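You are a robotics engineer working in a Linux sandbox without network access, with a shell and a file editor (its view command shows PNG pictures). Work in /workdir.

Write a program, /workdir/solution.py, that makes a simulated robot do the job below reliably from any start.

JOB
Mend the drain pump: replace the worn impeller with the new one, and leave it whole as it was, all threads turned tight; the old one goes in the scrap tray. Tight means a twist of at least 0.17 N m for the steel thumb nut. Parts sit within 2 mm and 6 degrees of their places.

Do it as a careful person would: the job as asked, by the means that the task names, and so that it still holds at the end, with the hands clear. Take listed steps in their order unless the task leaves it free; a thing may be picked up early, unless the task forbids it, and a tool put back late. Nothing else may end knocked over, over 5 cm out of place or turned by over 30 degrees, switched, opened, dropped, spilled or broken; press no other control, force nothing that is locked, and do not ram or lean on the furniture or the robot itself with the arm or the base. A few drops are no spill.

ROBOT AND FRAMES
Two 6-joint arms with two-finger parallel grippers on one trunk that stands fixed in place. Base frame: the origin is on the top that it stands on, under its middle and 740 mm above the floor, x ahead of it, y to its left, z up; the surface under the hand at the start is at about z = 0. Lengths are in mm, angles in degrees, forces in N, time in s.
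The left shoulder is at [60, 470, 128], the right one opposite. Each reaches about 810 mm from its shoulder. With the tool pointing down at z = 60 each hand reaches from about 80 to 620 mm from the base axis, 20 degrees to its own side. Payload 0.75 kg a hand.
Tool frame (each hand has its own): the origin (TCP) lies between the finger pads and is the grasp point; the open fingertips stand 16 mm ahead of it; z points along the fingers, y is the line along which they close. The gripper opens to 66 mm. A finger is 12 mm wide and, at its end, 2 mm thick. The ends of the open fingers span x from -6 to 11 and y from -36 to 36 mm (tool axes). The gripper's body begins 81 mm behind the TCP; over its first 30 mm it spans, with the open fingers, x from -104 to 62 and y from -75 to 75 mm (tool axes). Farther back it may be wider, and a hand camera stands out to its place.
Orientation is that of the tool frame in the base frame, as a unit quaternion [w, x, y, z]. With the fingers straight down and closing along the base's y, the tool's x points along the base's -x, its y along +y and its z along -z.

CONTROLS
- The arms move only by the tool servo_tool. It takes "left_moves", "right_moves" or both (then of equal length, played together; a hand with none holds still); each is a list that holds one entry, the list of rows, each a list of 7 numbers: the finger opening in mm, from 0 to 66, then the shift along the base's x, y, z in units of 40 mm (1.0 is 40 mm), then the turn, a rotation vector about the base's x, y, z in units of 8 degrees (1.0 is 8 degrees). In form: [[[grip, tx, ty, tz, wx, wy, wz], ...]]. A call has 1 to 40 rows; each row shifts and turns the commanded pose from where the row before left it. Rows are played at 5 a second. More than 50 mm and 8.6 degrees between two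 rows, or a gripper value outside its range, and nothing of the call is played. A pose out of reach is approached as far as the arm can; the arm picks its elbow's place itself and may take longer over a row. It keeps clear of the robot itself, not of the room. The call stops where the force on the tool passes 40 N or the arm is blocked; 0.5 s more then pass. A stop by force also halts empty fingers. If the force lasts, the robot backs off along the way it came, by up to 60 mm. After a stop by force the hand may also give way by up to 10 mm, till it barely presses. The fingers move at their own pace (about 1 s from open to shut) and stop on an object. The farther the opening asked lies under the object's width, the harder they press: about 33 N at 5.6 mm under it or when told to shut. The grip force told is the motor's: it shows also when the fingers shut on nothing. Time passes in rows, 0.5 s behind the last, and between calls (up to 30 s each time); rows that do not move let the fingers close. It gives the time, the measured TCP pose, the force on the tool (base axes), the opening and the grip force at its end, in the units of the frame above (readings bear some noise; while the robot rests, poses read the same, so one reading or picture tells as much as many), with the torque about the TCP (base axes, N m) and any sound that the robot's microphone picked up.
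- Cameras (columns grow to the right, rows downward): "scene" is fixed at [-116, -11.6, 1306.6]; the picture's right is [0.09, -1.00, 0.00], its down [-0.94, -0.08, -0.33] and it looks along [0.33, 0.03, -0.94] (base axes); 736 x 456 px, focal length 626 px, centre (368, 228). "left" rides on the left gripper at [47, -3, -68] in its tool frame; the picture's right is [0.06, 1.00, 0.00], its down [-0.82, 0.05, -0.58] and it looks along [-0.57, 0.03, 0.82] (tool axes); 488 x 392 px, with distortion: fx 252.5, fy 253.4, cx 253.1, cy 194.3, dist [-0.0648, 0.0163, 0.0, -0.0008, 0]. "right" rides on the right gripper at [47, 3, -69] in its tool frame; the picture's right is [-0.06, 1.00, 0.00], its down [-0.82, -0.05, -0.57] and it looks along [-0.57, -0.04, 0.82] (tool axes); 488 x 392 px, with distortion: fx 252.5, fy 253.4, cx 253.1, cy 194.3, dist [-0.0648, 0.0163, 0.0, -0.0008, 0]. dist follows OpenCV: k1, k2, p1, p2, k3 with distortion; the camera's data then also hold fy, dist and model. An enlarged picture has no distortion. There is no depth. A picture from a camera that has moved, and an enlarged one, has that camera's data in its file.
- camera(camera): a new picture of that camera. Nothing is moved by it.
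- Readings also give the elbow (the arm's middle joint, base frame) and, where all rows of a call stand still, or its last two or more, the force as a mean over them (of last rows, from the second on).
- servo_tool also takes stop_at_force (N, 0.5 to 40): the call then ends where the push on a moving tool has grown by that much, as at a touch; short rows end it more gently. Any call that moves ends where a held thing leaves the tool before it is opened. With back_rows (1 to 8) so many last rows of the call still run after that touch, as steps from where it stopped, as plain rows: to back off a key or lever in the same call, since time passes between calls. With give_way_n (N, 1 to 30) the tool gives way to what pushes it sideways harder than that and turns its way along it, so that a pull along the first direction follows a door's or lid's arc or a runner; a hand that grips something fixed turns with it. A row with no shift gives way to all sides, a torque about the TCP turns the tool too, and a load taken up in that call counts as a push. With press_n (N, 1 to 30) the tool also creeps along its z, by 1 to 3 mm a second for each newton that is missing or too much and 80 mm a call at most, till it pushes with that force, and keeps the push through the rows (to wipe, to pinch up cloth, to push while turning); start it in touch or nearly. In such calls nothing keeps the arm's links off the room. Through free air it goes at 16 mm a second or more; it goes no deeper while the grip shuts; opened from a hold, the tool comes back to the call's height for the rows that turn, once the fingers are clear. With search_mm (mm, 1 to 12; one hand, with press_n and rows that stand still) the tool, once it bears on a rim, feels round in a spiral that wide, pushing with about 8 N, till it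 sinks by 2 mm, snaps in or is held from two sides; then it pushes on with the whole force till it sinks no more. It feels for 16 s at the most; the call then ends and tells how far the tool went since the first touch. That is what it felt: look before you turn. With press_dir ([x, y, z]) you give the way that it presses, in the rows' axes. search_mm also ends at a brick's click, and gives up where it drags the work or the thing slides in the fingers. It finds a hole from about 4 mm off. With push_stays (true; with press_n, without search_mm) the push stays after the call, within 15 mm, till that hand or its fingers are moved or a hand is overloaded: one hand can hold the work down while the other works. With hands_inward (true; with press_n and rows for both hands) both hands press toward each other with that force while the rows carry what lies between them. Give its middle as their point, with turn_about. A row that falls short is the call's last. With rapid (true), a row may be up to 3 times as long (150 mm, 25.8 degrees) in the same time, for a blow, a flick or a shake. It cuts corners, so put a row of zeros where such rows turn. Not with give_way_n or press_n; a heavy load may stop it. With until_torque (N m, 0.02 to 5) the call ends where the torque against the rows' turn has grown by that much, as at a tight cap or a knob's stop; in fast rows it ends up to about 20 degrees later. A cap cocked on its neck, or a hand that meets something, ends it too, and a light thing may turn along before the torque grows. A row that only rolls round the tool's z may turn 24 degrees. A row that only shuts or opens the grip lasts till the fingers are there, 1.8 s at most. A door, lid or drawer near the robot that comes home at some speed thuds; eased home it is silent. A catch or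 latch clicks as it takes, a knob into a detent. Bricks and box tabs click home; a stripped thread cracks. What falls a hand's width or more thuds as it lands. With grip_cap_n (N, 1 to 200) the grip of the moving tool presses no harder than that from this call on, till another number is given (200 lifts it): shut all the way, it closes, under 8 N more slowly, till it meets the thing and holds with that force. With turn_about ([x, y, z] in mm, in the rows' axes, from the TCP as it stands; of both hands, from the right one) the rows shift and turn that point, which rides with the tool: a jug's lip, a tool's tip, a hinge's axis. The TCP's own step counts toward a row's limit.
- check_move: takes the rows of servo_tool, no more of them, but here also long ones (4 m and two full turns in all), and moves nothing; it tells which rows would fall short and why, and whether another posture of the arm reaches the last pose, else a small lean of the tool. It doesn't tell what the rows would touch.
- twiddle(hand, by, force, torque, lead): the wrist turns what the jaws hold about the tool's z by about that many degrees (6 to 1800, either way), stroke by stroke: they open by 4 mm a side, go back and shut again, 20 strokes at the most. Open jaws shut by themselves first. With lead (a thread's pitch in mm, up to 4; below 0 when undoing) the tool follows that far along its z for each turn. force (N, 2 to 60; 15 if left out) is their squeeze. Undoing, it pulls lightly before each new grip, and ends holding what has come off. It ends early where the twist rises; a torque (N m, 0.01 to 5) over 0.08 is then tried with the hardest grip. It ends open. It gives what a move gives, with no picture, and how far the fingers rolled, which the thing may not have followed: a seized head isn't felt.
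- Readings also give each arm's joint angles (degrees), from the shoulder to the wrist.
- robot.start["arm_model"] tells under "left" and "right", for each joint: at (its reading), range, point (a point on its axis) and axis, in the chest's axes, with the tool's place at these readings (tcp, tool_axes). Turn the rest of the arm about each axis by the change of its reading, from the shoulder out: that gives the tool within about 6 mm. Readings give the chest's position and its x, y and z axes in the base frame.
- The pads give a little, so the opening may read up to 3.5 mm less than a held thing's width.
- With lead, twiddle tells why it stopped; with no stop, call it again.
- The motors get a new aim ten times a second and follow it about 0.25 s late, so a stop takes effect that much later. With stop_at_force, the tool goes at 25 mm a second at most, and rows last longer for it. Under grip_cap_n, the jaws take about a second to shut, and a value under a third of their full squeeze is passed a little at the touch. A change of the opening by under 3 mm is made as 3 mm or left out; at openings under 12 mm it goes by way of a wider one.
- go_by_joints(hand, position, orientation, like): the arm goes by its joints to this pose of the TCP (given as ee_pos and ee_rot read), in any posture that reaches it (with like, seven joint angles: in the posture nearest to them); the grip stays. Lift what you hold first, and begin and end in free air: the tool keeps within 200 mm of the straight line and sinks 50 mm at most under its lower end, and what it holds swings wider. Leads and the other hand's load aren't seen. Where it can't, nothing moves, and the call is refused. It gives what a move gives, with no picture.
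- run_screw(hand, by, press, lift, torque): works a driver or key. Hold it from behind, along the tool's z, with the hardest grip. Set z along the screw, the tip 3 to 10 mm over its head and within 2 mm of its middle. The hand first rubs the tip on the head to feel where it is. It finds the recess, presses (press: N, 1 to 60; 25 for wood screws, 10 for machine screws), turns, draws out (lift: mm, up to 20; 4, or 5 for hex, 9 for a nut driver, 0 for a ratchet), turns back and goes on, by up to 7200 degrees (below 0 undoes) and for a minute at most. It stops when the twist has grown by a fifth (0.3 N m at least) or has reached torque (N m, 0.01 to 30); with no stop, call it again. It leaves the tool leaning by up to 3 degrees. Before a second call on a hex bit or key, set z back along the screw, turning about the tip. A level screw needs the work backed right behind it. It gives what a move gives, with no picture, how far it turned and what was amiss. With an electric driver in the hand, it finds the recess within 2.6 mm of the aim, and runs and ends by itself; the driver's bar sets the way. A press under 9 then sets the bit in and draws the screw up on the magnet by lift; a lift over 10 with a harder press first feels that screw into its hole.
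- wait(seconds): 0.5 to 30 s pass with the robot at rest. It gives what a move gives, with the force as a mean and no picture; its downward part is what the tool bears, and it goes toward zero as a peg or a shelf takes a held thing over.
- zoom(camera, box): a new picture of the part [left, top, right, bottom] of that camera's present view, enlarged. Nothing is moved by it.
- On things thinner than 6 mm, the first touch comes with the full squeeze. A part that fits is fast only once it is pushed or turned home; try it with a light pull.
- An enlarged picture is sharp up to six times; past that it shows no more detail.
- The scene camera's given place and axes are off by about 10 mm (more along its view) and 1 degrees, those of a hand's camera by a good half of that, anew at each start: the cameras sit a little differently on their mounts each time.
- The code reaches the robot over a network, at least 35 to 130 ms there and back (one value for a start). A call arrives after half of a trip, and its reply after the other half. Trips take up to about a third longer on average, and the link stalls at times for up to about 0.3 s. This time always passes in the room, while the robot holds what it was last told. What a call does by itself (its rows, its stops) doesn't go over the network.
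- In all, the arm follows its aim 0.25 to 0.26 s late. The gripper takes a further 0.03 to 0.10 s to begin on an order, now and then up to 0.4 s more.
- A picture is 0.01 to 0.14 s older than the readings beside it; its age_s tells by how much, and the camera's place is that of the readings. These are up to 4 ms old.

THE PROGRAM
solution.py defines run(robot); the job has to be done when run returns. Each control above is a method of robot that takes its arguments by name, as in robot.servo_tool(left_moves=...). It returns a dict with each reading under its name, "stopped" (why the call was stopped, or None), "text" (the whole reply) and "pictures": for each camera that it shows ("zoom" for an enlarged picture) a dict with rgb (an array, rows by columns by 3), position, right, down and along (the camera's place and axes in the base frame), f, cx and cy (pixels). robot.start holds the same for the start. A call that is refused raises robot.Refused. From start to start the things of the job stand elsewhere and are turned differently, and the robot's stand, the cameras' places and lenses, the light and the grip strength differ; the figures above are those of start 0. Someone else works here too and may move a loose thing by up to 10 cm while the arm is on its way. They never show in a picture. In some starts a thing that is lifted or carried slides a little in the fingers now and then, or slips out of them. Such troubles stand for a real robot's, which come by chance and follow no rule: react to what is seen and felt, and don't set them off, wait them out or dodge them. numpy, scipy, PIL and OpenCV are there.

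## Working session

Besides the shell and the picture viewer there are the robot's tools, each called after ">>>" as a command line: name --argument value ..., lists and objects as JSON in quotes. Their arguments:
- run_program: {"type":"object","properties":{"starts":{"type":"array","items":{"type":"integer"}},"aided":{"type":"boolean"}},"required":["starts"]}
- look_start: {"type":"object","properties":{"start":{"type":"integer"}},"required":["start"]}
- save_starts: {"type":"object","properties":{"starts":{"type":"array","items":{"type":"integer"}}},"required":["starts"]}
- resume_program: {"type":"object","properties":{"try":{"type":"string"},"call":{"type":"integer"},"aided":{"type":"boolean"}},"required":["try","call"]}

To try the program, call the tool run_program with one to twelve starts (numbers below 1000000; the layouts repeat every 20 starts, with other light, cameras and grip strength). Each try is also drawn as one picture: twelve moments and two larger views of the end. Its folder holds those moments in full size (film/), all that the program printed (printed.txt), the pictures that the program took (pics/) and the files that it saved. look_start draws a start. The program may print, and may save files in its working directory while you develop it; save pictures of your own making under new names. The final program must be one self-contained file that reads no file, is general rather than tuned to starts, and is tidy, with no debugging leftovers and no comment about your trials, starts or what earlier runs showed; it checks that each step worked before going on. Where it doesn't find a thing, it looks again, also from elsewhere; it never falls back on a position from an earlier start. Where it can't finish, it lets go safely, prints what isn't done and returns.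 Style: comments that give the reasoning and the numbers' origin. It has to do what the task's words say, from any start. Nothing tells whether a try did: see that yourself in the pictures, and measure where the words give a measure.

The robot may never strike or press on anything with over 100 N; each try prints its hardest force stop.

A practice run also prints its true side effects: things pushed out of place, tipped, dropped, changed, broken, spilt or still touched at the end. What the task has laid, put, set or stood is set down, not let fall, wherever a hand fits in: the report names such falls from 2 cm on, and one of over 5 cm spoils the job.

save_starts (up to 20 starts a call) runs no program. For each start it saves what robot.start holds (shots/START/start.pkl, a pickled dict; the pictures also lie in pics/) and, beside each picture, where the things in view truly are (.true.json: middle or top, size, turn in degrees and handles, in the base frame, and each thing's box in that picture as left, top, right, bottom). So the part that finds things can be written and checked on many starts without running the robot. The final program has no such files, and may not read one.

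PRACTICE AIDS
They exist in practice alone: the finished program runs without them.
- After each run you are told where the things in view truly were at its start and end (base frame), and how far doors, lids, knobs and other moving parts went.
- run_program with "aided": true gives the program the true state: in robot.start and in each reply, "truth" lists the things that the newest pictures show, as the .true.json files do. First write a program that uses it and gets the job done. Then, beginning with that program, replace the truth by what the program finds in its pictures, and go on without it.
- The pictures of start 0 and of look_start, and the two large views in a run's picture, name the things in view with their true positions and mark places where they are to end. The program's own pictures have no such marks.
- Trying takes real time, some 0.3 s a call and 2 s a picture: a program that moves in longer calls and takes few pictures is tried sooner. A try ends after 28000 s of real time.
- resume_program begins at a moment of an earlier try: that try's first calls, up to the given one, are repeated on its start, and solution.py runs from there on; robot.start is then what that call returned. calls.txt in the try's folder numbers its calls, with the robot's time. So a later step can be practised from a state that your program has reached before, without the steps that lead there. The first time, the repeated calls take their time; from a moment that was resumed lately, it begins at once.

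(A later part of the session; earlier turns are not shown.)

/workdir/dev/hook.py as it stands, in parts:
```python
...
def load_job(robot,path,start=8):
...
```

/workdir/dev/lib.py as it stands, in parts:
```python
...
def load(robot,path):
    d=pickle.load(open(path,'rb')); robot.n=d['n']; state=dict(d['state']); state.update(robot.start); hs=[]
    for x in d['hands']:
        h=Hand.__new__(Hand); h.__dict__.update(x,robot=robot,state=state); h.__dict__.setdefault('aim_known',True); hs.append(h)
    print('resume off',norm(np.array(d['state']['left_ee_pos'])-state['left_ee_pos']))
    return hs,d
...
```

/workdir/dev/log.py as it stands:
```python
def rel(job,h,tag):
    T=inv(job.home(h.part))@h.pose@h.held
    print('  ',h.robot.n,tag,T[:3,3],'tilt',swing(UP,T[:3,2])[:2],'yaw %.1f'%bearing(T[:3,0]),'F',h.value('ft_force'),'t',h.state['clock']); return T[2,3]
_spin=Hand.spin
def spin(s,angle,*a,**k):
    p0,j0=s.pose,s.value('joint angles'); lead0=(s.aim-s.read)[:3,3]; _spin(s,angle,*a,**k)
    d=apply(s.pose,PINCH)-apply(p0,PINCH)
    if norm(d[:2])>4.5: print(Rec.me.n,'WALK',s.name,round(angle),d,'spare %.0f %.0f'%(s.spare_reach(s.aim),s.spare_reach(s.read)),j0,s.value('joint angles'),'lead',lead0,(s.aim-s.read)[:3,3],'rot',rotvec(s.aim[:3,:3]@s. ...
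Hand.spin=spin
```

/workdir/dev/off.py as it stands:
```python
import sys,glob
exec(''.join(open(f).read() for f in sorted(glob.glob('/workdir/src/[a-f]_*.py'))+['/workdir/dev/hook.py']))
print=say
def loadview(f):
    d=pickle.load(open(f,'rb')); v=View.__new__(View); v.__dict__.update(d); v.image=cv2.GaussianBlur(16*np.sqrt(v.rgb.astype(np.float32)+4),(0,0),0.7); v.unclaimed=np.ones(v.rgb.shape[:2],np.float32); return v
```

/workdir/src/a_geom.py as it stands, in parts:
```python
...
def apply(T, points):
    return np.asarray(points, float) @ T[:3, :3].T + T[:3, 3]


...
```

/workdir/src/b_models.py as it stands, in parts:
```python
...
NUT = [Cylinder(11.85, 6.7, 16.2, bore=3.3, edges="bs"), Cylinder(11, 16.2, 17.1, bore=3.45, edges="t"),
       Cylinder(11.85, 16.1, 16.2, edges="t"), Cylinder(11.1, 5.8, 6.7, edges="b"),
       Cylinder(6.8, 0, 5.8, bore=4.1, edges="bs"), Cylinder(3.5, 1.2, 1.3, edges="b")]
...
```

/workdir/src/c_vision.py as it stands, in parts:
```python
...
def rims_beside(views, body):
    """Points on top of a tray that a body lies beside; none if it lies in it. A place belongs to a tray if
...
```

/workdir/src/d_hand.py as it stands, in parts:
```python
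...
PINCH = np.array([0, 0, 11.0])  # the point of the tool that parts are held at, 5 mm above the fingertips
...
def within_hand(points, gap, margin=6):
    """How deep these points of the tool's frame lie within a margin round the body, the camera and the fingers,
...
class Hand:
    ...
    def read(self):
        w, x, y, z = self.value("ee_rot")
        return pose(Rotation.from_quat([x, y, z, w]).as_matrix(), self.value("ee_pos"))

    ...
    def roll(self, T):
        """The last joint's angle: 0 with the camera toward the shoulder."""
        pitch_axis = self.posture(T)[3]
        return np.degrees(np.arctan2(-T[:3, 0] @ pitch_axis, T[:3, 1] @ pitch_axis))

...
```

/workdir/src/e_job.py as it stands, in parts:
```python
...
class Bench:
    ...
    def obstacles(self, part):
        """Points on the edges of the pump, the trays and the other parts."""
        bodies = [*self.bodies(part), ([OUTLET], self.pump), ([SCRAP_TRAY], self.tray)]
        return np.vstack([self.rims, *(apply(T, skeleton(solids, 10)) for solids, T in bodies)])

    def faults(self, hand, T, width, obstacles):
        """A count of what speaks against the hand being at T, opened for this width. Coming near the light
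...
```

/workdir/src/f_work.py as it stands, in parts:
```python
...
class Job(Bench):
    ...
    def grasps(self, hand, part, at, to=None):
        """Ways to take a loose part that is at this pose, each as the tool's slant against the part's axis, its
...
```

```bash
cd /workdir/dev; cat > t14.py <<'E'
exec(open('/workdir/dev/off.py').read())
def note(*a,**k): pass
class R: pass
for d,k,n,ck in (('040_start103',546,3,'040_start103'),('039_start16',171,16,'038_start36'),('039_start16',233,16,'038_start36')):
    f='/workdir/runs/%s/v/%04d_seek'%(d,k); views=[loadview(f+'.pkl'),loadview(f+'x.pkl')]; T=views[0].poses[0]
    r=R(); r.start=pickle.load(open('/workdir/shots/%d/start.pkl'%n,'rb')); print=lambda *a:0
    job,_=load_job(r,'/workdir/runs/%s/ck_0.pkl'%ck,n); print=say
    nut=job.nuts[0]; nut.fitted=False; nut.pose=T; h=job.left; job.rims=rims_beside(views,(NUT,T)); ob=job.obstacles(nut)
    print(d,k,[(s,round(h.roll(G)),round(float(job.faults(h,G,w,ob)),1)) for s,G,w in job.grasps(h,nut,T)][:30])
    for s,G,w in job.grasps(h,nut,T):
        q=apply(inv(G),job.rims); q=q[within_hand(q,40)>0]; print(s,apply(G,PINCH),G[:3,2],np.round(q).tolist()); break
E
python3 t14.py
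```

```text
040_start103 546 [(0, -20, 127920.0), (0, 25, 134132.1), (0, -65, 97690.9), (0, 70, 128092.2), (0, -110, 81812.8), (0, 2, 147341.8), (0, -42, 119480.1), (0, 48, 146268.9), (0, -88, 105945.8), (0, 92, 94883.4), (0, -132, 54339.6), (0, 115, 77807.0), (0, -155, 47846.2), (0, 138, 57630.5), (0, -178, 47588.2), (0, 160, 55055.7), (7, -21, 76634.6), (7, 26, 86496.2), (7, -67, 89515.4), (7, 2, 78514.8), (7, -44, 77184.3), (7, 50, 83690.9), (7, -90, 92200.0), (14, -23, 39776.6), (14, 27, 35147.8), (14, -70, 62383.7), (14, 2, 32878.5), (14, -46, 47223.3), (14, 52, 44862.2), (14, -92, 86569.7)]
0 [280.76 251.71  10.33] [-0.06  0.76 -0.64] [[14.0, 0.0, 18.0], [13.0, 6.0, 18.0], [13.0, 12.0, 18.0], [13.0, 18.0, 17.0], [12.0, 24.0, 17.0]]
039_start16 171 [(42, 37, 1129.8), (-42, -143, 435.5), (49, 44, 490.5), (49, 67, 648.7), (49, 9, 878.9), (-49, -171, 496.6), (-49, -113, 296.7), (-49, -136, 337.9), (56, 53, 68.9), (56, 73, 127.7), (56, 16, 435.0), (-56, -164, 355.5), (-56, -107, 166.0), (-56, -127, 107.1), (63, 63, 55.9), (63, 79, 118.5), (63, 27, 302.1), (-63, -153, 223.9), (-63, -101, 48.7), (-63, -117, 87.5), (70, 74, 47.0), (70, 93, 305.3), (70, -56, 757.9), (70, 85, 13.7), (70, 44, 182.9), (-70, 124, 574.9), (-70, -87, 119.7), (-70, -136, 202.6), (-70, -95, 37.5), (-70, -106, 73.8)]
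42 [263.13 247.06  11.34] [-0.38 -0.63 -0.68] [[7.0, 25.0, 12.0], [3.0, 28.0, 8.0], [-0.0, 31.0, 4.0], [-4.0, 34.0, 0.0], [5.0, 20.0, 9.0], [1.0, 23.0, 5.0], [-2.0, 26.0, 2.0], [-6.0, 29.0, -2.0], [-9.0, 32.0, -6.0], [-13.0, 35.0, -10.0], [3.0, 14.0, 7.0], [-1.0, 18.0, 3.0], [-4.0, 21.0, -1.0], [-8.0, 24.0, -4.0], [-11.0, 27.0, -8.0], [-15.0, 30.0, -12.0], [0.0, 9.0, 5.0], [-3.0, 13.0, 1.0], [-6.0, 16.0, -3.0], [-10.0, 19.0, -7.0], [-13.0, 22.0, -10.0], [-17.0, 25.0, -14.0], [-2.0, 4.0, 2.0], [-5.0, 7.0, -1.0], [-9.0, 11.0, -5.0], [-12.0, 14.0, -9.0], [-15.0, 17.0, -13.0], [-19.0, 20.0, -17.0], [-4.0, -1.0, 0.0], [-7.0, 2.0, -4.0], [-11.0, 5.0, -8.0], [-14.0, 9.0, -11.0], [-18.0, 12.0, -15.0], [-6.0, -6.0, -2.0], [-9.0, -3.0, -6.0], [-13.0, 0.0, -10.0], [-16.0, 3.0, -14.0], [-8.0, -11.0, -5.0], [-11.0, -8.0, -8.0], [-15.0, -5.0, -12.0], [-18.0, -2.0, -16.0], [-10.0, -16.0, -7.0], [-14.0, -13.0, -11.0], [-17.0, -10.0, -14.0], [-16.0, -18.0, -13.0], [-19.0, -15.0, -17.0], [-18.0, -23.0, -15.0]]
039_start16 233 [(42, 35, 1156.5), (-42, -145, 614.7), (49, 49, 746.7), (49, 72, 1040.8), (49, -2, 914.7), (-49, 178, 747.9), (-49, -108, 788.8), (-49, -131, 524.8), (56, 65, 134.1), (56, 82, 534.9), (56, 6, 421.1), (-56, -174, 465.0), (-56, -98, 388.7), (-56, -115, 224.6), (63, 85, 93.8), (63, 92, 254.7), (63, 34, 253.1), (-63, -146, 304.6), (-63, -88, 220.0), (-63, -95, 170.9), (70, 103, 65.9), (70, 103, 890.2), (70, -95, 671.0), (70, 101, 97.7), (70, 155, 199.5), (-70, 85, 585.2), (-70, -77, 708.1), (-70, -25, 257.8), (-70, -79, 162.4), (-70, -77, 130.3)]
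42 [263.51 237.67   8.67] [-0.01 -0.75 -0.67] [[-15.0, 43.0, -16.0], [-19.0, 43.0, -21.0], [-3.0, 36.0, -3.0], [-7.0, 36.0, -8.0], [-11.0, 37.0, -12.0], [-15.0, 37.0, -17.0], [-19.0, 37.0, -21.0], [5.0, 30.0, 6.0], [1.0, 30.0, 1.0], [-3.0, 30.0, -3.0], [-7.0, 30.0, -8.0], [-11.0, 31.0, -12.0], [-15.0, 31.0, -17.0], [-19.0, 31.0, -21.0], [5.0, 24.0, 6.0], [1.0, 24.0, 1.0], [-3.0, 24.0, -3.0], [-7.0, 24.0, -8.0], [-11.0, 25.0, -12.0], [-15.0, 25.0, -17.0], [-19.0, 25.0, -21.0], [1.0, 18.0, 1.0], [-3.0, 18.0, -3.0], [-7.0, 18.0, -8.0], [-11.0, 19.0, -12.0], [-15.0, 19.0, -17.0], [-19.0, 19.0, -21.0], [1.0, 12.0, 1.0], [-3.0, 12.0, -3.0], [-7.0, 12.0, -8.0], [-11.0, 13.0, -12.0], [-15.0, 13.0, -17.0], [-19.0, 13.0, -21.0], [1.0, 6.0, 1.0], [-3.0, 6.0, -4.0], [-7.0, 6.0, -8.0], [-11.0, 7.0, -12.0], [-15.0, 7.0, -17.0], [-19.0, 7.0, -21.0], [1.0, 0.0, 1.0], [-3.0, 0.0, -4.0], [-7.0, 0.0, -8.0], [-11.0, 1.0, -13.0], [-15.0, 1.0, -17.0], [-19.0, 1.0, -21.0], [1.0, -6.0, 1.0], [-3.0, -6.0, -4.0], [-7.0, -6.0, -8.0], [-11.0, -5.0, -13.0], [-15.0, -5.0, -17.0], [-19.0, -5.0, -22.0], [1.0, -12.0, 1.0], [-3.0, -12.0, -4.0], [-7.0, -12.0, -8.0], [-11.0, -11.0, -13.0], [-15.0, -11.0, -17.0], [-19.0, -11.0, -22.0], [1.0, -18.0, 1.0], [-3.0, -18.0, -4.0], [-7.0, -18.0, -8.0], [-11.0, -17.0, -13.0], [-15.0, -17.0, -17.0], [-19.0, -17.0, -22.0], [1.0, -24.0, 1.0], [-3.0, -24.0, -4.0], [-7.0, -24.0, -8.0], [-11.0, -23.0, -13.0], [-15.0, -23.0, -17.0], [-19.0, -23.0, -22.0], [-4.0, -30.0, -4.0], [-8.0, -30.0, -8.0], [-12.0, -29.0, -13.0], [-16.0, -29.0, -17.0], [-20.0, -29.0, -22.0], [-4.0, -36.0, -4.0], [-8.0, -36.0, -8.0], [-12.0, -35.0, -13.0], [-16.0, -35.0, -17.0], [-20.0, -35.0, -22.0], [-12.0, -41.0, -13.0], [-16.0, -41.0, -17.0], [-20.0, -41.0, -22.0]]
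```

```bash
cd /workdir && ls && wc -l src/*.py && cat b.sh
```

```text
__pycache__
b.sh
dev
m1.png
m2.png
old
pics
runs
shots
solution.py
src
start0
   83 src/a_geom.py
  117 src/b_models.py
  324 src/c_vision.py
  408 src/d_hand.py
  427 src/e_job.py
  532 src/f_work.py
 1891 total
#!/bin/bash
cat src/[a-f]_*.py dev/hook.py dev/log.py $1 > solution.py; python3 -m py_compile solution.py
```

```bash
cd /workdir && cat src/a_*.py src/b_*.py
```

```text
import functools
import itertools
from dataclasses import dataclass

import cv2
import numpy as np
from numpy.linalg import inv, norm
from scipy.optimize import least_squares
from scipy.spatial.transform import Rotation


# ---------------------------------------------------------------- geometry (mm, degrees)

UP = np.array([0.0, 0.0, 1.0])
DOWN = np.diag([-1.0, 1.0, -1.0])  # fingers down, closing along the base's y


def rot(vector):
    return Rotation.from_rotvec(np.array(vector, float), degrees=True).as_matrix()


def rot_z(angle):
    return rot([0, 0, angle])


def rotvec(R):
    return Rotation.from_matrix(R).as_rotvec(degrees=True)


def pose(R=np.eye(3), t=(0, 0, 0)):
    T = np.eye(4)
    T[:3, :3], T[:3, 3] = R, t
    return T


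def shift(x=0, y=0, z=0):
    return pose(t=(x, y, z))


def turn_at(R, point):
    """The motion that turns by R about a point."""
    return pose(R, point - R @ point)


def apply(T, points):
    return np.asarray(points, float) @ T[:3, :3].T + T[:3, 3]


def unit(v):
    return v / (norm(v, axis=-1, keepdims=True) + 1e-12)


def wrap(angle, period=360):
    return (angle + period / 2) % period - period / 2


def bearing(v):
    return np.degrees(np.arctan2(v[1], v[0]))


def heading(angle):
    return np.array([np.cos(np.radians(angle)), np.sin(np.radians(angle)), 0.0])


def swing(a, b):
    """The shortest rotation (a vector) that takes direction a to direction b."""
    axis = np.cross(a, b)
    return unit(axis) * np.degrees(np.arctan2(norm(axis), a @ b))


def tilt(T):
    return norm(swing(UP, T[:3, 2]))


def upright(T):
    return pose(rot(swing(T[:3, 2], UP)) @ T[:3, :3], T[:3, 3])


def around(middle, r, below, above):
    """The corners of an upright box round a point."""
    return middle + [(x, y, z) for x in (-r, r) for y in (-r, r) for z in (-below, above)]


# ---------------------------------------------------------------- shapes of the parts

def segment(a, b, step):
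    n = int(norm(b - a) / step)
    return a + np.outer((np.arange(n) + 0.5) / max(n, 1), b - a), np.tile(unit(b - a), (n, 1))


class Cylinder:
    """An upright cylinder or tube. edges: which of top, bottom and sides show as edges."""

    def __init__(self, r, z0, z1, x=0, bore=0, edges="tbs"):
        self.r, self.z0, self.z1, self.bore, self.edges = r, z0, z1, bore, edges
        self.middle = np.array([x, 0, (z0 + z1) / 2])

    def moved(self, by):
        return Cylinder(self.r, self.z0 + by[2], self.z1 + by[2], self.middle[0] + by[0], self.bore, self.edges)

    def outline(self, eye, step, edges):
        foot = self.middle * [1, 1, 0]
        for kind, r, z in (("t", self.r, self.z1), ("t", self.bore, self.z1),
                           ("b", self.r, self.z0), ("b", self.bore, self.z0)):
            if kind in edges and r:
                a = np.linspace(0, 2 * np.pi, max(8, int(2 * np.pi * r / step)), endpoint=False)
                yield (foot + np.c_[r * np.cos(a), r * np.sin(a), z + 0 * a],
                       np.c_[-np.sin(a), np.cos(a), 0 * a])
        distance = norm((eye - foot)[:2])
        if "s" in edges and distance > self.r:
            for side in (1, -1):
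                rim = foot + self.r * heading(bearing(eye - foot) + side * np.degrees(np.arccos(self.r / distance)))
                yield segment(rim + self.z0 * UP, rim + self.z1 * UP, step)

    def hides(self, points, eye, margin=0.25):
        d = eye - points + 1e-9
        a, b = (self.z0 + margin - points[:, 2]) / d[:, 2], (self.z1 - margin - points[:, 2]) / d[:, 2]
        enter, leave = np.maximum(np.minimum(a, b), 0), np.minimum(np.maximum(a, b), 1)
        o, d = (points - self.middle)[:, :2], d[:, :2]
        closest = np.clip(-(o * d).sum(1) / (d * d).sum(1), enter, leave)
        near, first, last = (norm(o + d * t[:, None], axis=1) for t in (closest, enter, leave))
        return (enter < leave) & (near < self.r - margin) & (np.maximum(first, last) > self.bore + margin)


class Box:
    """A box along the axes, with its edges rounded by r."""

    def __init__(self, x, y, z, r=0, edges="tbs"):
        self.lo, self.hi = np.array([x, y, z], float).T
        self.r, self.edges = r, edges
        self.middle = (self.lo + self.hi) / 2

    def moved(self, by):
        return Box(*np.array([self.lo + by, self.hi + by]).T, self.r, self.edges)

    def outline(self, eye, step, edges):
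        lo, hi = self.lo + self.r, self.hi - self.r
        for axis in range(3):
            across = [i for i in range(3) if i != axis]
            for signs in ((-1, -1), (-1, 1), (1, -1), (1, 1)):
                if ("s" if axis == 2 else "t" if signs[1] > 0 else "b") not in edges:
                    continue
                side = np.zeros(3)
                side[across] = signs
                a, b = np.where(side > 0, hi, lo), np.where(side >= 0, hi, lo)
                out = np.zeros(3)
                if self.r:  # a rounded edge shows only where it is part of the silhouette
                    out = unit(np.cross(b - a, eye - a))
                    out *= self.r * np.sign(out @ side)
                    if (out * side < -1e-9).any():
                        continue
                yield segment(a + out, b + out, step)

    def hides(self, points, eye, margin=0.25):
        margin += 0.3 * self.r
        d = eye - points + 1e-9
        a, b = (self.lo + margin - points) / d, (self.hi - margin - points) / d
        return np.maximum(np.minimum(a, b).max(1), 0) < np.minimum(np.maximum(a, b).min(1), 1)


def skeleton(solids, step):
    """Points along all the edges of these solids."""
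    return np.vstack([points for solid in solids for points, _ in solid.outline(1000 * UP, step, "tbs")])


# The sizes of this pump, measured in pictures from several sides. Its frame lies on the table under the
# shaft, with the two studs along x and the yellow coils toward -y.
STUD = 60
COILS = np.array([0, -41, 34])
MOTOR = [Cylinder(31.9, 68, 86.1, bore=25.9, edges="ts"), Cylinder(31.9, 64, 68, edges="b"),  # housing
         Cylinder(20, 46, 64, edges=""), Box((-9, 9), (28, 62), (64, 82), edges=""),  # neck, outlet
         Box((-79.7, 79.7), (-55, 55), (0, 5.5), edges="t"), Box((-33, 33), (-30, 30), (5.5, 46.8)),  # plate, stator
         Box((2, 31.8), (-50, -30.1), (10.4, 50.3), 4.7), Box((-31.8, -2), (-50, -30.1), (10.4, 50.3), 4.7),  # coils
         Box((-68.7, -29), (-8.75, 8.75), (72.5, 83), 1.5), Box((29, 68.7), (-8.75, 8.75), (72.5, 83), 1.5),  # arms
         Cylinder(3, 89, 110.3, -STUD, edges="ts"), Cylinder(3, 89, 110.3, STUD, edges="ts")]

PUMP_BOX = [(x, y, z) for x in (-80, 80) for y, z in ((-55, 0), (55, 0), (0, 112))]
OUTLET = Box((-9, 9), (28, 70), (64, 82))  # too dark to be fitted, but in a hand's way
SCRAP_TRAY = Box((-75, 75), (-60, 60), (0, 35))
TRAY_RIM = 16  # the height of the blue parts tray
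TRAY_FLOOR = 4  # how high the floors of both trays lie

# The loose parts, each from the middle of its foot.
IMPELLER = [Cylinder(8, 11.5, 26.8, edges="ts"), Cylinder(6.5, 26.8, 28.3, edges="t"),
            Cylinder(8, 3.4, 11.5, edges=""), Cylinder(23.2, 0, 3.4, bore=3.4),
            Cylinder(19, 11.4, 11.5, edges="")]  # the circle within the corners of its five vanes
STRAINER = [Cylinder(20, 7, 24, edges="ts"), Cylinder(18.5, 24, 25.5, edges="t"),
            Cylinder(30.1, 4.1, 7.1, bore=16.4), Cylinder(24.9, 0, 4.1, bore=20.9, edges="b")]
COVER = [Cylinder(25, 6.1, 23.1), Cylinder(15, 23.1, 47.8, bore=11.85), Cylinder(31.1, 0.3, 5.8, bore=22),
         Box((-70.8, -29), (-9.8, 9.8), (0, 6.2)), Box((29, 70.8), (-9.8, 9.8), (0, 6.2)),
         Cylinder(3.6, 6, 6.3, -STUD, edges="t"), Cylinder(3.6, 6, 6.3, STUD, edges="t")]
NUT = [Cylinder(11.85, 6.7, 16.2, bore=3.3, edges="bs"), Cylinder(11, 16.2, 17.1, bore=3.45, edges="t"),
       Cylinder(11.85, 16.1, 16.2, edges="t"), Cylinder(11.1, 5.8, 6.7, edges="b"),
       Cylinder(6.8, 0, 5.8, bore=4.1, edges="bs"), Cylinder(3.5, 1.2, 1.3, edges="b")]

# The outline of a fingertip as the hand's camera sees it, in the tool's frame with y counted from the
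# finger's inner face: along its near outer edge to the tip, across the tip, back along its far edge.
FINGERTIP = np.array([[11.2, 9.3, 0], [8.2, 1.6, 16], [8.2, 0, 16], [-2.3, 0, 16], [-9.2, 1.9, -4]])
```

```bash
cd /workdir && cat src/c_*.py
```

```text
# ---------------------------------------------------------------- pictures and edge fitting

class View:
    """A picture as an ideal pinhole camera would have taken it."""

    def __init__(self, picture):
        rgb = np.ascontiguousarray(picture["rgb"])
        self.f = picture["f"]
        self.centre = np.array([picture["cx"], picture["cy"]]) - 0.5  # pixel 0 spans 0 to 1
        if "dist" in picture:
            K = np.array([[self.f, 0, self.centre[0]], [0, self.f, self.centre[1]], [0, 0, 1]])
            real = K.copy()
            real[1, 1] = picture["fy"]
            rgb = cv2.undistort(rgb, real, np.array(picture["dist"], float), None, K)
        self.rgb = rgb
        self.size = np.array(rgb.shape[1::-1])
        axes = np.array([picture["right"], picture["down"], picture["along"]]).T
        self.given = pose(Rotation.from_matrix(axes).as_matrix(), picture["position"])
        self.pose = self.given  # a hand replaces this by its calibrated pose
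        self.blocked = np.zeros(rgb.shape[:2], np.uint8)  # pixels that the fingers cover
        self.unclaimed = np.ones(rgb.shape[:2], np.float32)  # 0 on edges that belong to known things
        # The square root evens out the contrast of edges in light and in shadow.
        self.image = cv2.GaussianBlur(16 * np.sqrt(rgb.astype(np.float32) + 4), (0, 0), 0.7)

    def pixel(self, seen):
        """Pixels of points given in the camera's frame."""
        return self.centre + self.f * seen[..., :2] / np.maximum(seen[..., 2:], 1e-3)

    def project(self, points):
        return self.pixel(apply(inv(self.pose), points))

    def ray(self, pixel):
        return self.pose[:3, :3] @ np.r_[(np.asarray(pixel) - self.centre) / self.f, 1]

    def on_plane(self, pixel, z):
        ray = self.ray(pixel)
        return self.pose[:3, 3] + ray * (z - self.pose[2, 3]) / min(ray[2], -1e-3)

    def shows(self, pixels):
        pixels = np.reshape(pixels, (-1, 2))
        inside = ((pixels > 3) & (pixels < self.size - 4)).all(-1)
        col, row = np.clip(pixels, 0, self.size - 1).astype(int).T
        return inside & (self.blocked[row, col] == 0)

    def covers(self, mask, points):
        """Which of these points the picture shows inside a mask."""
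        pixels = self.project(np.reshape(points, (-1, 3)))
        col, row = np.clip(np.round(pixels), 0, self.size - 1).astype(int).T
        return self.shows(pixels) & mask[row, col]

    def sample(self, pixels, image=None):
        pixels = pixels.astype(np.float32)
        return cv2.remap(self.image if image is None else image, pixels[..., 0], pixels[..., 1],
                         cv2.INTER_CUBIC, borderMode=cv2.BORDER_REPLICATE)

    def edges_across(self, pixels, normals, reach, count=3):
        """Offsets and strengths of the strongest edges along each normal."""
        s = np.arange(-reach - 1.5, reach + 1.75, 0.5)
        along = normals[:, ::-1] * [1, -1]
        line = pixels[:, None] + s[None, :, None] * normals[:, None]
        profile = sum(self.sample(line + k * along[:, None]) for k in (-1.5, 0, 1.5)) / 3
        slope = norm(profile[:, 2:] - profile[:, :-2], axis=2)
        a, b, c = slope[:, :-2], slope[:, 1:-1], slope[:, 2:]
        peaks = np.where((b > a) & (b >= c) & (b > 3), b, 0)  # below 3 it is the camera's grain
        peaks *= self.sample(line[:, 2:-2], self.unclaimed) > 0.5
        offsets = s[2:-2] + 0.25 * (a - c) / np.minimum(a - 2 * b + c, -1e-6)
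        best = np.argsort(-peaks, 1)[:, :count]
        return np.take_along_axis(offsets, best, 1), np.take_along_axis(peaks, best, 1)


def zoom_box(pixels, size, margin=12):
    """A box of the picture's shape round these pixels, enlarging it five times at the most."""
    pixels = np.clip(pixels, 0, size)
    lo, hi = pixels.min(0) - margin, pixels.max(0) + margin
    half = size / 2 * np.clip(((hi - lo) / size).max(), 1 / 5, 0.92)
    middle = np.clip((lo + hi) / 2, half, size - half)
    return np.round(np.r_[middle - half, middle + half]).astype(int).tolist()


def unhidden(view, points, bodies):
    """Which points no solid of these bodies (each a model and its pose) hides from the camera."""
    keep = apply(inv(view.pose), points)[:, 2] > 20
    for solids, T in bodies:
        local, eye = apply(inv(T), points), apply(inv(T), view.pose[:3, 3])
        for solid in solids:
            keep &= ~solid.hides(local, eye)
    return keep


def visible(view, solids, T, others=(), spacing=4):
    """The edge points of a model at pose T that no solid hides, with their pixels and normals."""
    to_camera = inv(view.pose) @ T
    eye = inv(to_camera)[:3, 3]
    depth = norm(apply(to_camera, solids[0].middle))
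    points, tangents = map(np.vstack, zip(*(e for s in solids
                                            for e in s.outline(eye, spacing * depth / view.f, s.edges))))
    keep = unhidden(view, apply(T, points), [(solids, T), *others])
    points, tangents = points[keep], tangents[keep]
    pixels = view.pixel(apply(to_camera, points))
    along = unit(view.pixel(apply(to_camera, points + 0.01 * tangents)) - pixels)
    return points, pixels, along[:, ::-1] * [-1, 1]


def match(view, solids, T, others=(), spacing=4):
    """Those of the visible edge points that lie in the picture and not behind a finger."""
    points, pixels, normals = visible(view, solids, T, others, spacing)
    keep = view.shows(pixels)
    return points[keep], pixels[keep], normals[keep]


def search(view, solids, poses, radius, others=(), step=1.5, count=3):
    """The likeliest poses of a model among these and all within radius of them on their level.

    A pose scores by how much stronger the picture's slope is across its edges than along them, so that
    print and clutter average out.
    """
    if not poses:
        return []
    scale = view.f * step / norm(poses[0][:3, 3] - view.pose[:3, 3])  # pixels per step
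    smooth = cv2.GaussianBlur(view.image, (0, 0), max(0.5, 0.5 * scale))
    dx, dy = (cv2.Sobel(smooth, cv2.CV_32F, 1 - k, k) * max(1, scale / 2) / 4 for k in (0, 1))
    tensor = np.dstack([(dx * dx).sum(2), (dx * dy).sum(2), (dy * dy).sum(2)]) * view.unclaimed[..., None]
    span = np.arange(-(radius // step), radius // step + 1) * step
    grid = np.array([(x, y, 0) for x in span for y in span if np.hypot(x, y) <= radius])
    found = []
    for T in poses:
        points, _, normals = visible(view, solids, T, others, 2 * max(scale, 1))
        if len(points) < 12:
            continue
        pick = slice(None, None, len(points) // 100 + 1)
        pixels = view.project(apply(T, points[pick]) + grid[:, None])
        shown = view.shows(pixels).reshape(len(grid), -1)
        col, row = np.moveaxis(np.clip(np.round(pixels), 0, view.size - 1).astype(int), 2, 0)
        xx, xy, yy = np.moveaxis(tensor[row, col], 2, 0)
        nx, ny = normals[pick].T
        across = np.clip(xx * nx * nx + 2 * xy * nx * ny + yy * ny * ny, 0, xx + yy)
        across, along = np.sqrt(across), np.sqrt(xx + yy - across)
        score = (shown * (across - along) / (across + along + 8)).sum(1) / np.maximum(shown.sum(1), 0.7 * len(nx))
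        for _ in range(count):
            best = np.argmax(score)
            found.append((score[best], shift(*grid[best]) @ T))
            score[norm(grid - grid[best], axis=1) < 4 * step] = -1
    return [T for _, T in sorted(found, key=lambda entry: -entry[0])[:count]]


def fit(view, solids, T, reaches=(12, 8, 5, 3, 2), others=(), slack=(20, 8), pivot=None):
    """Moves a model from pose T until its edges lie on the picture's.

    slack is how far (mm, degrees; a pair, or six values in the base's axes) the true pose may lie
    from T. Returns the pose and the share of the model's visible edges that were found.
    """
    pivot = solids[0].middle if pivot is None else np.asarray(pivot, float)
    stiffness = 1 / np.repeat(slack, 6 // len(slack)).astype(float) ** 2
    start, to_camera = T, inv(view.pose)
    for reach in reaches:
        points, pixels, normals = match(view, solids, T, others)
        if len(points) < 12:
            return T, 0.0
        offsets, strength = view.edges_across(pixels, normals, reach)
        for k in range(6):
            width = max(0.6, 0.5 * reach * 0.8 ** k)
            world, centre = apply(T, points), apply(T, pivot)
            seen = apply(to_camera, world)
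            miss = offsets - ((view.pixel(seen) - pixels) * normals).sum(1)[:, None]
            # Each point is drawn to its candidate edges by their strength and nearness.
            pull = strength / (strength + 8) * np.exp(-0.5 * (miss / width) ** 2)
            total = pull.sum(1)
            # Neighbouring points err alike, so about eight of them count as one measurement.
            weight = total / (total + 0.3) / (8 * width ** 2)
            grad = np.c_[normals, -(normals * seen[:, :2]).sum(1) / seen[:, 2]] * view.f / seen[:, 2:]
            grad = grad @ to_camera[:3, :3]
            J = np.c_[grad, np.radians(np.cross(world - centre, grad))]
            drift = np.r_[centre - apply(start, pivot), rotvec(T[:3, :3] @ start[:3, :3].T)]
            step = np.linalg.solve(J.T @ (J * weight[:, None]) + np.diag(stiffness),
                                   J.T @ (weight * (pull * miss).sum(1) / (total + 1e-9)) - stiffness * drift)
            T = shift(*step[:3]) @ turn_at(rot(step[3:]), centre) @ T
    return T, float(((np.abs(miss) < 1.2) & (strength > 0)).any(1).mean())


def claim(view, bodies):
    """Keeps the edges of these bodies, where the picture shows them, from being taken for something else's."""
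    for solids, T in bodies:
        T, score = fit(view, solids, T, (8, 5, 3, 2), slack=(3, 1))
        for pixel in match(view, solids, T, spacing=1)[1] if score > 0.45 else ():
            cv2.circle(view.unclaimed, np.round(pixel).astype(int), 2, 0, -1)


def colour_masks(rgb):
    r, g, b = cv2.GaussianBlur(rgb.astype(np.float32), (0, 0), 1).transpose(2, 0, 1)
    return {"yellow": (np.minimum(r, g) - b > 0.45 * r + 4) & (g > 0.62 * r) & (g < 1.12 * r) & (r > 35),
            "red": (r > 1.8 * g + 8) & (r > 1.8 * b + 8),
            "blue": (b > 1.25 * r + 6) & (b > 1.06 * g)}


def mat_mask(rgb):
    """The pixels with the hue of the green mat, whatever the camera's colour cast and in shadow too."""
    light = np.log(cv2.GaussianBlur(rgb.astype(np.float32), (0, 0), 1.2) + 6)
    hue = light - light.mean(2, keepdims=True)
    green = (hue[..., 1] > 0.06) & (hue[..., 1] > hue[..., 2]) & (hue[..., 1] > hue[..., 0] + 0.08)
    usual = np.median(hue[green], 0) if green.any() else np.zeros(3)
    return norm(hue - usual, axis=2) < 0.5 * norm(usual)


def best(fits):
    return max(fits, key=lambda result: result[1], default=(None, 0.0))


def opened(mask, width):
    """A mask without what is narrower than width."""
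    return cv2.morphologyEx(mask.astype(np.uint8), cv2.MORPH_OPEN, np.ones((width, width), np.uint8)) > 0


def blobs(mask, join=1):
    """Middle pixel and area of each patch of a mask, largest first; gaps under join pixels don't count."""
    _, _, stats, middles = cv2.connectedComponentsWithStats((~opened(~mask, join)).astype(np.uint8))
    return sorted(zip(middles[1:], stats[1:, cv2.CC_STAT_AREA]), key=lambda blob: -blob[1])


def odd_things(view, bodies):
    """Where the picture shows something of a part's size that is neither mat nor tray nor one of these bodies."""
    masks = colour_masks(view.rgb)
    known = (mat_mask(view.rgb) | masks["blue"] | masks["red"]) | view.blocked
    for solids, T in bodies:
        for solid in solids:
            pixels = np.clip(view.project(apply(T, skeleton([solid], 4))), -2000, 2000)
            cv2.fillConvexPoly(known, cv2.convexHull(np.round(pixels).astype(np.int32)), 1)
    for pixel, area in blobs(opened(known == 0, 4), 3):
        point = view.on_plane(pixel, 12)
        if 60 < area * (norm(point - view.pose[:3, 3]) / view.f) ** 2 < 9000:  # mm2, with its shadow
            yield point * [1, 1, 0]


def find_tray(views, near, others):
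    """The pose of the red scrap tray, within 120 mm of a point, and the share of it that is seen. Its outline
    is laid over the pictures so as to hold the most red and the least of anything else."""
    cell, votes = 4, 0
    span = np.arange(-220, 221, cell)
    points = np.array([(near[0] + x, near[1] + y, 28) for x in span for y in span])  # just under its rim
    for view in views:
        seen = view.shows(view.project(points)) & unhidden(view, points, others)
        votes += seen * np.where(view.covers(colour_masks(view.rgb)["red"], points), 1, -1)
    votes = np.sign(votes).reshape(len(span), -1).astype(np.float32)
    x, y = np.mgrid[-100:101:cell, -100:101:cell]
    found = []
    for yaw in range(0, 180, 3):
        c, s, _ = heading(yaw)
        outline = (np.abs(c * x + s * y) < SCRAP_TRAY.hi[0]) & (np.abs(c * y - s * x) < SCRAP_TRAY.hi[1])
        share = cv2.filter2D(votes, -1, outline.astype(np.float32), borderType=cv2.BORDER_CONSTANT) / outline.sum()
        middle = points[share.ravel() >= share.max() - 0.005].mean(0)
        found.append((pose(rot_z(yaw), middle * [1, 1, 0]), share.max()))
    for view in views: note("tray", best(found)[0][:3, 3], best(found)[1], view=view, items=[([SCRAP_TRAY], best(found)[0])])  # DBG
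    return best(found)


def rims_beside(views, body):
    """Points on top of a tray that a body lies beside; none if it lies in it. A place belongs to a tray if
    it has its colour at the height of the rim and shows no mat at the mat's level."""
    middle = body[1][:3, 3] * [1, 1, 0]
    places = middle + [(x, y, 0) for x in range(-48, 49, 6) for y in range(-48, 49, 6)]
    votes = np.zeros((2, len(places)))
    for view in views:
        masks = colour_masks(view.rgb)
        for level, (z, mask) in enumerate(((1, ~mat_mask(view.rgb)), (TRAY_RIM - 2, masks["blue"] | masks["red"]))):
            points = places + z * UP
            seen = view.shows(view.project(points)) & unhidden(view, points, [body])
            votes[level] += seen * np.where(view.covers(mask, points), 1, -2)
    rim = (votes > 0).all(0)
    if rim.sum() > 0.55 * votes.all(0).sum():
        return places[:0]
    # The outer wall is too dark to show its colour, so the next places count as well.
    return places[cv2.dilate(rim.reshape(17, 17).astype(np.uint8), None).ravel() > 0] + TRAY_RIM * UP


def within_tray(tray, point):
    return (np.abs(apply(inv(tray), point)[:2]) < SCRAP_TRAY.hi[:2] - 15).all()


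class Table:
    """A map of the table, put together from the hands' pictures: where the bare mat is, and the trays."""
    CELL = 4
    POINTS = np.moveaxis(np.mgrid[0:800:CELL, -640:640:CELL, 0:1][..., 0], 0, 2).astype(float)

    def __init__(self, views, pump):
        self.mat, self.blue, self.red, beside_pump = np.zeros((4, *self.POINTS.shape[:2]), bool)
        points = self.POINTS.reshape(-1, 3)
        for view in views:
            clear, masks = unhidden(view, points, [pump]), colour_masks(view.rgb)
            mat, blue, red = ((clear & view.covers(mask, points)).reshape(self.mat.shape)
                              for mask in (mat_mask(view.rgb), masks["blue"], masks["red"]))
            self.mat, self.blue, self.red = self.mat | mat, self.blue | blue, self.red | red
            beside_pump |= clear.reshape(mat.shape)
        # What is at the back, wider than any part and neither mat (as specks of its print seem) nor tray nor
        # pump, is the leaflet.
        low = opened(self.mat, 7) | opened(self.blue, 7) | self.red | ~beside_pump | (self.POINTS[..., 0] < 280)
        self.from_leaflet = self.reach(~opened(~low, 19))
        # The wall stands where the mat ends.
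        self.wall = np.median([self.POINTS[strip, 0, 0].max() for strip in opened(self.mat, 7).T if strip.any()] or [0])
        # Seen from aside, the parts tray's low rim hides or mimics up to 20 mm of its floor.
        self.room = np.maximum(self.reach(self.mat), self.reach(self.blue & ~self.mat) - 20)

    def reach(self, layer):
        """How far a layer reaches round each cell."""
        return cv2.distanceTransform(cv2.medianBlur(layer.astype(np.uint8), 3), cv2.DIST_L2, 5) * self.CELL

    def at(self, layer, points):
        cells = np.round((points - self.POINTS[0, 0])[..., :2] / self.CELL).astype(int)
        row, col = np.moveaxis(np.clip(cells, 0, np.array(layer.shape) - 1), -1, 0)
        return layer[row, col]

    def middle(self, layer):
        """The middle of a layer's largest patch, or of the table if it has none."""
        patches = blobs(layer, 5)
        col, row = patches[0][0] if patches else np.array(layer.shape[::-1]) / 2
        return self.POINTS[int(row), int(col)]

    def floor(self, point):
        """The height of the mat, or of a tray's floor, at this point."""
        return TRAY_FLOOR * self.at((self.blue | self.red) & ~self.mat, point)

    def near_leaflet(self, points, margin):
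        """The leaflet leans back by 0.5 mm for each mm of height; 0.3 are counted on."""
        return self.at(self.from_leaflet, points - points[..., 2:] * [0.3, 0, 0]) < margin
```

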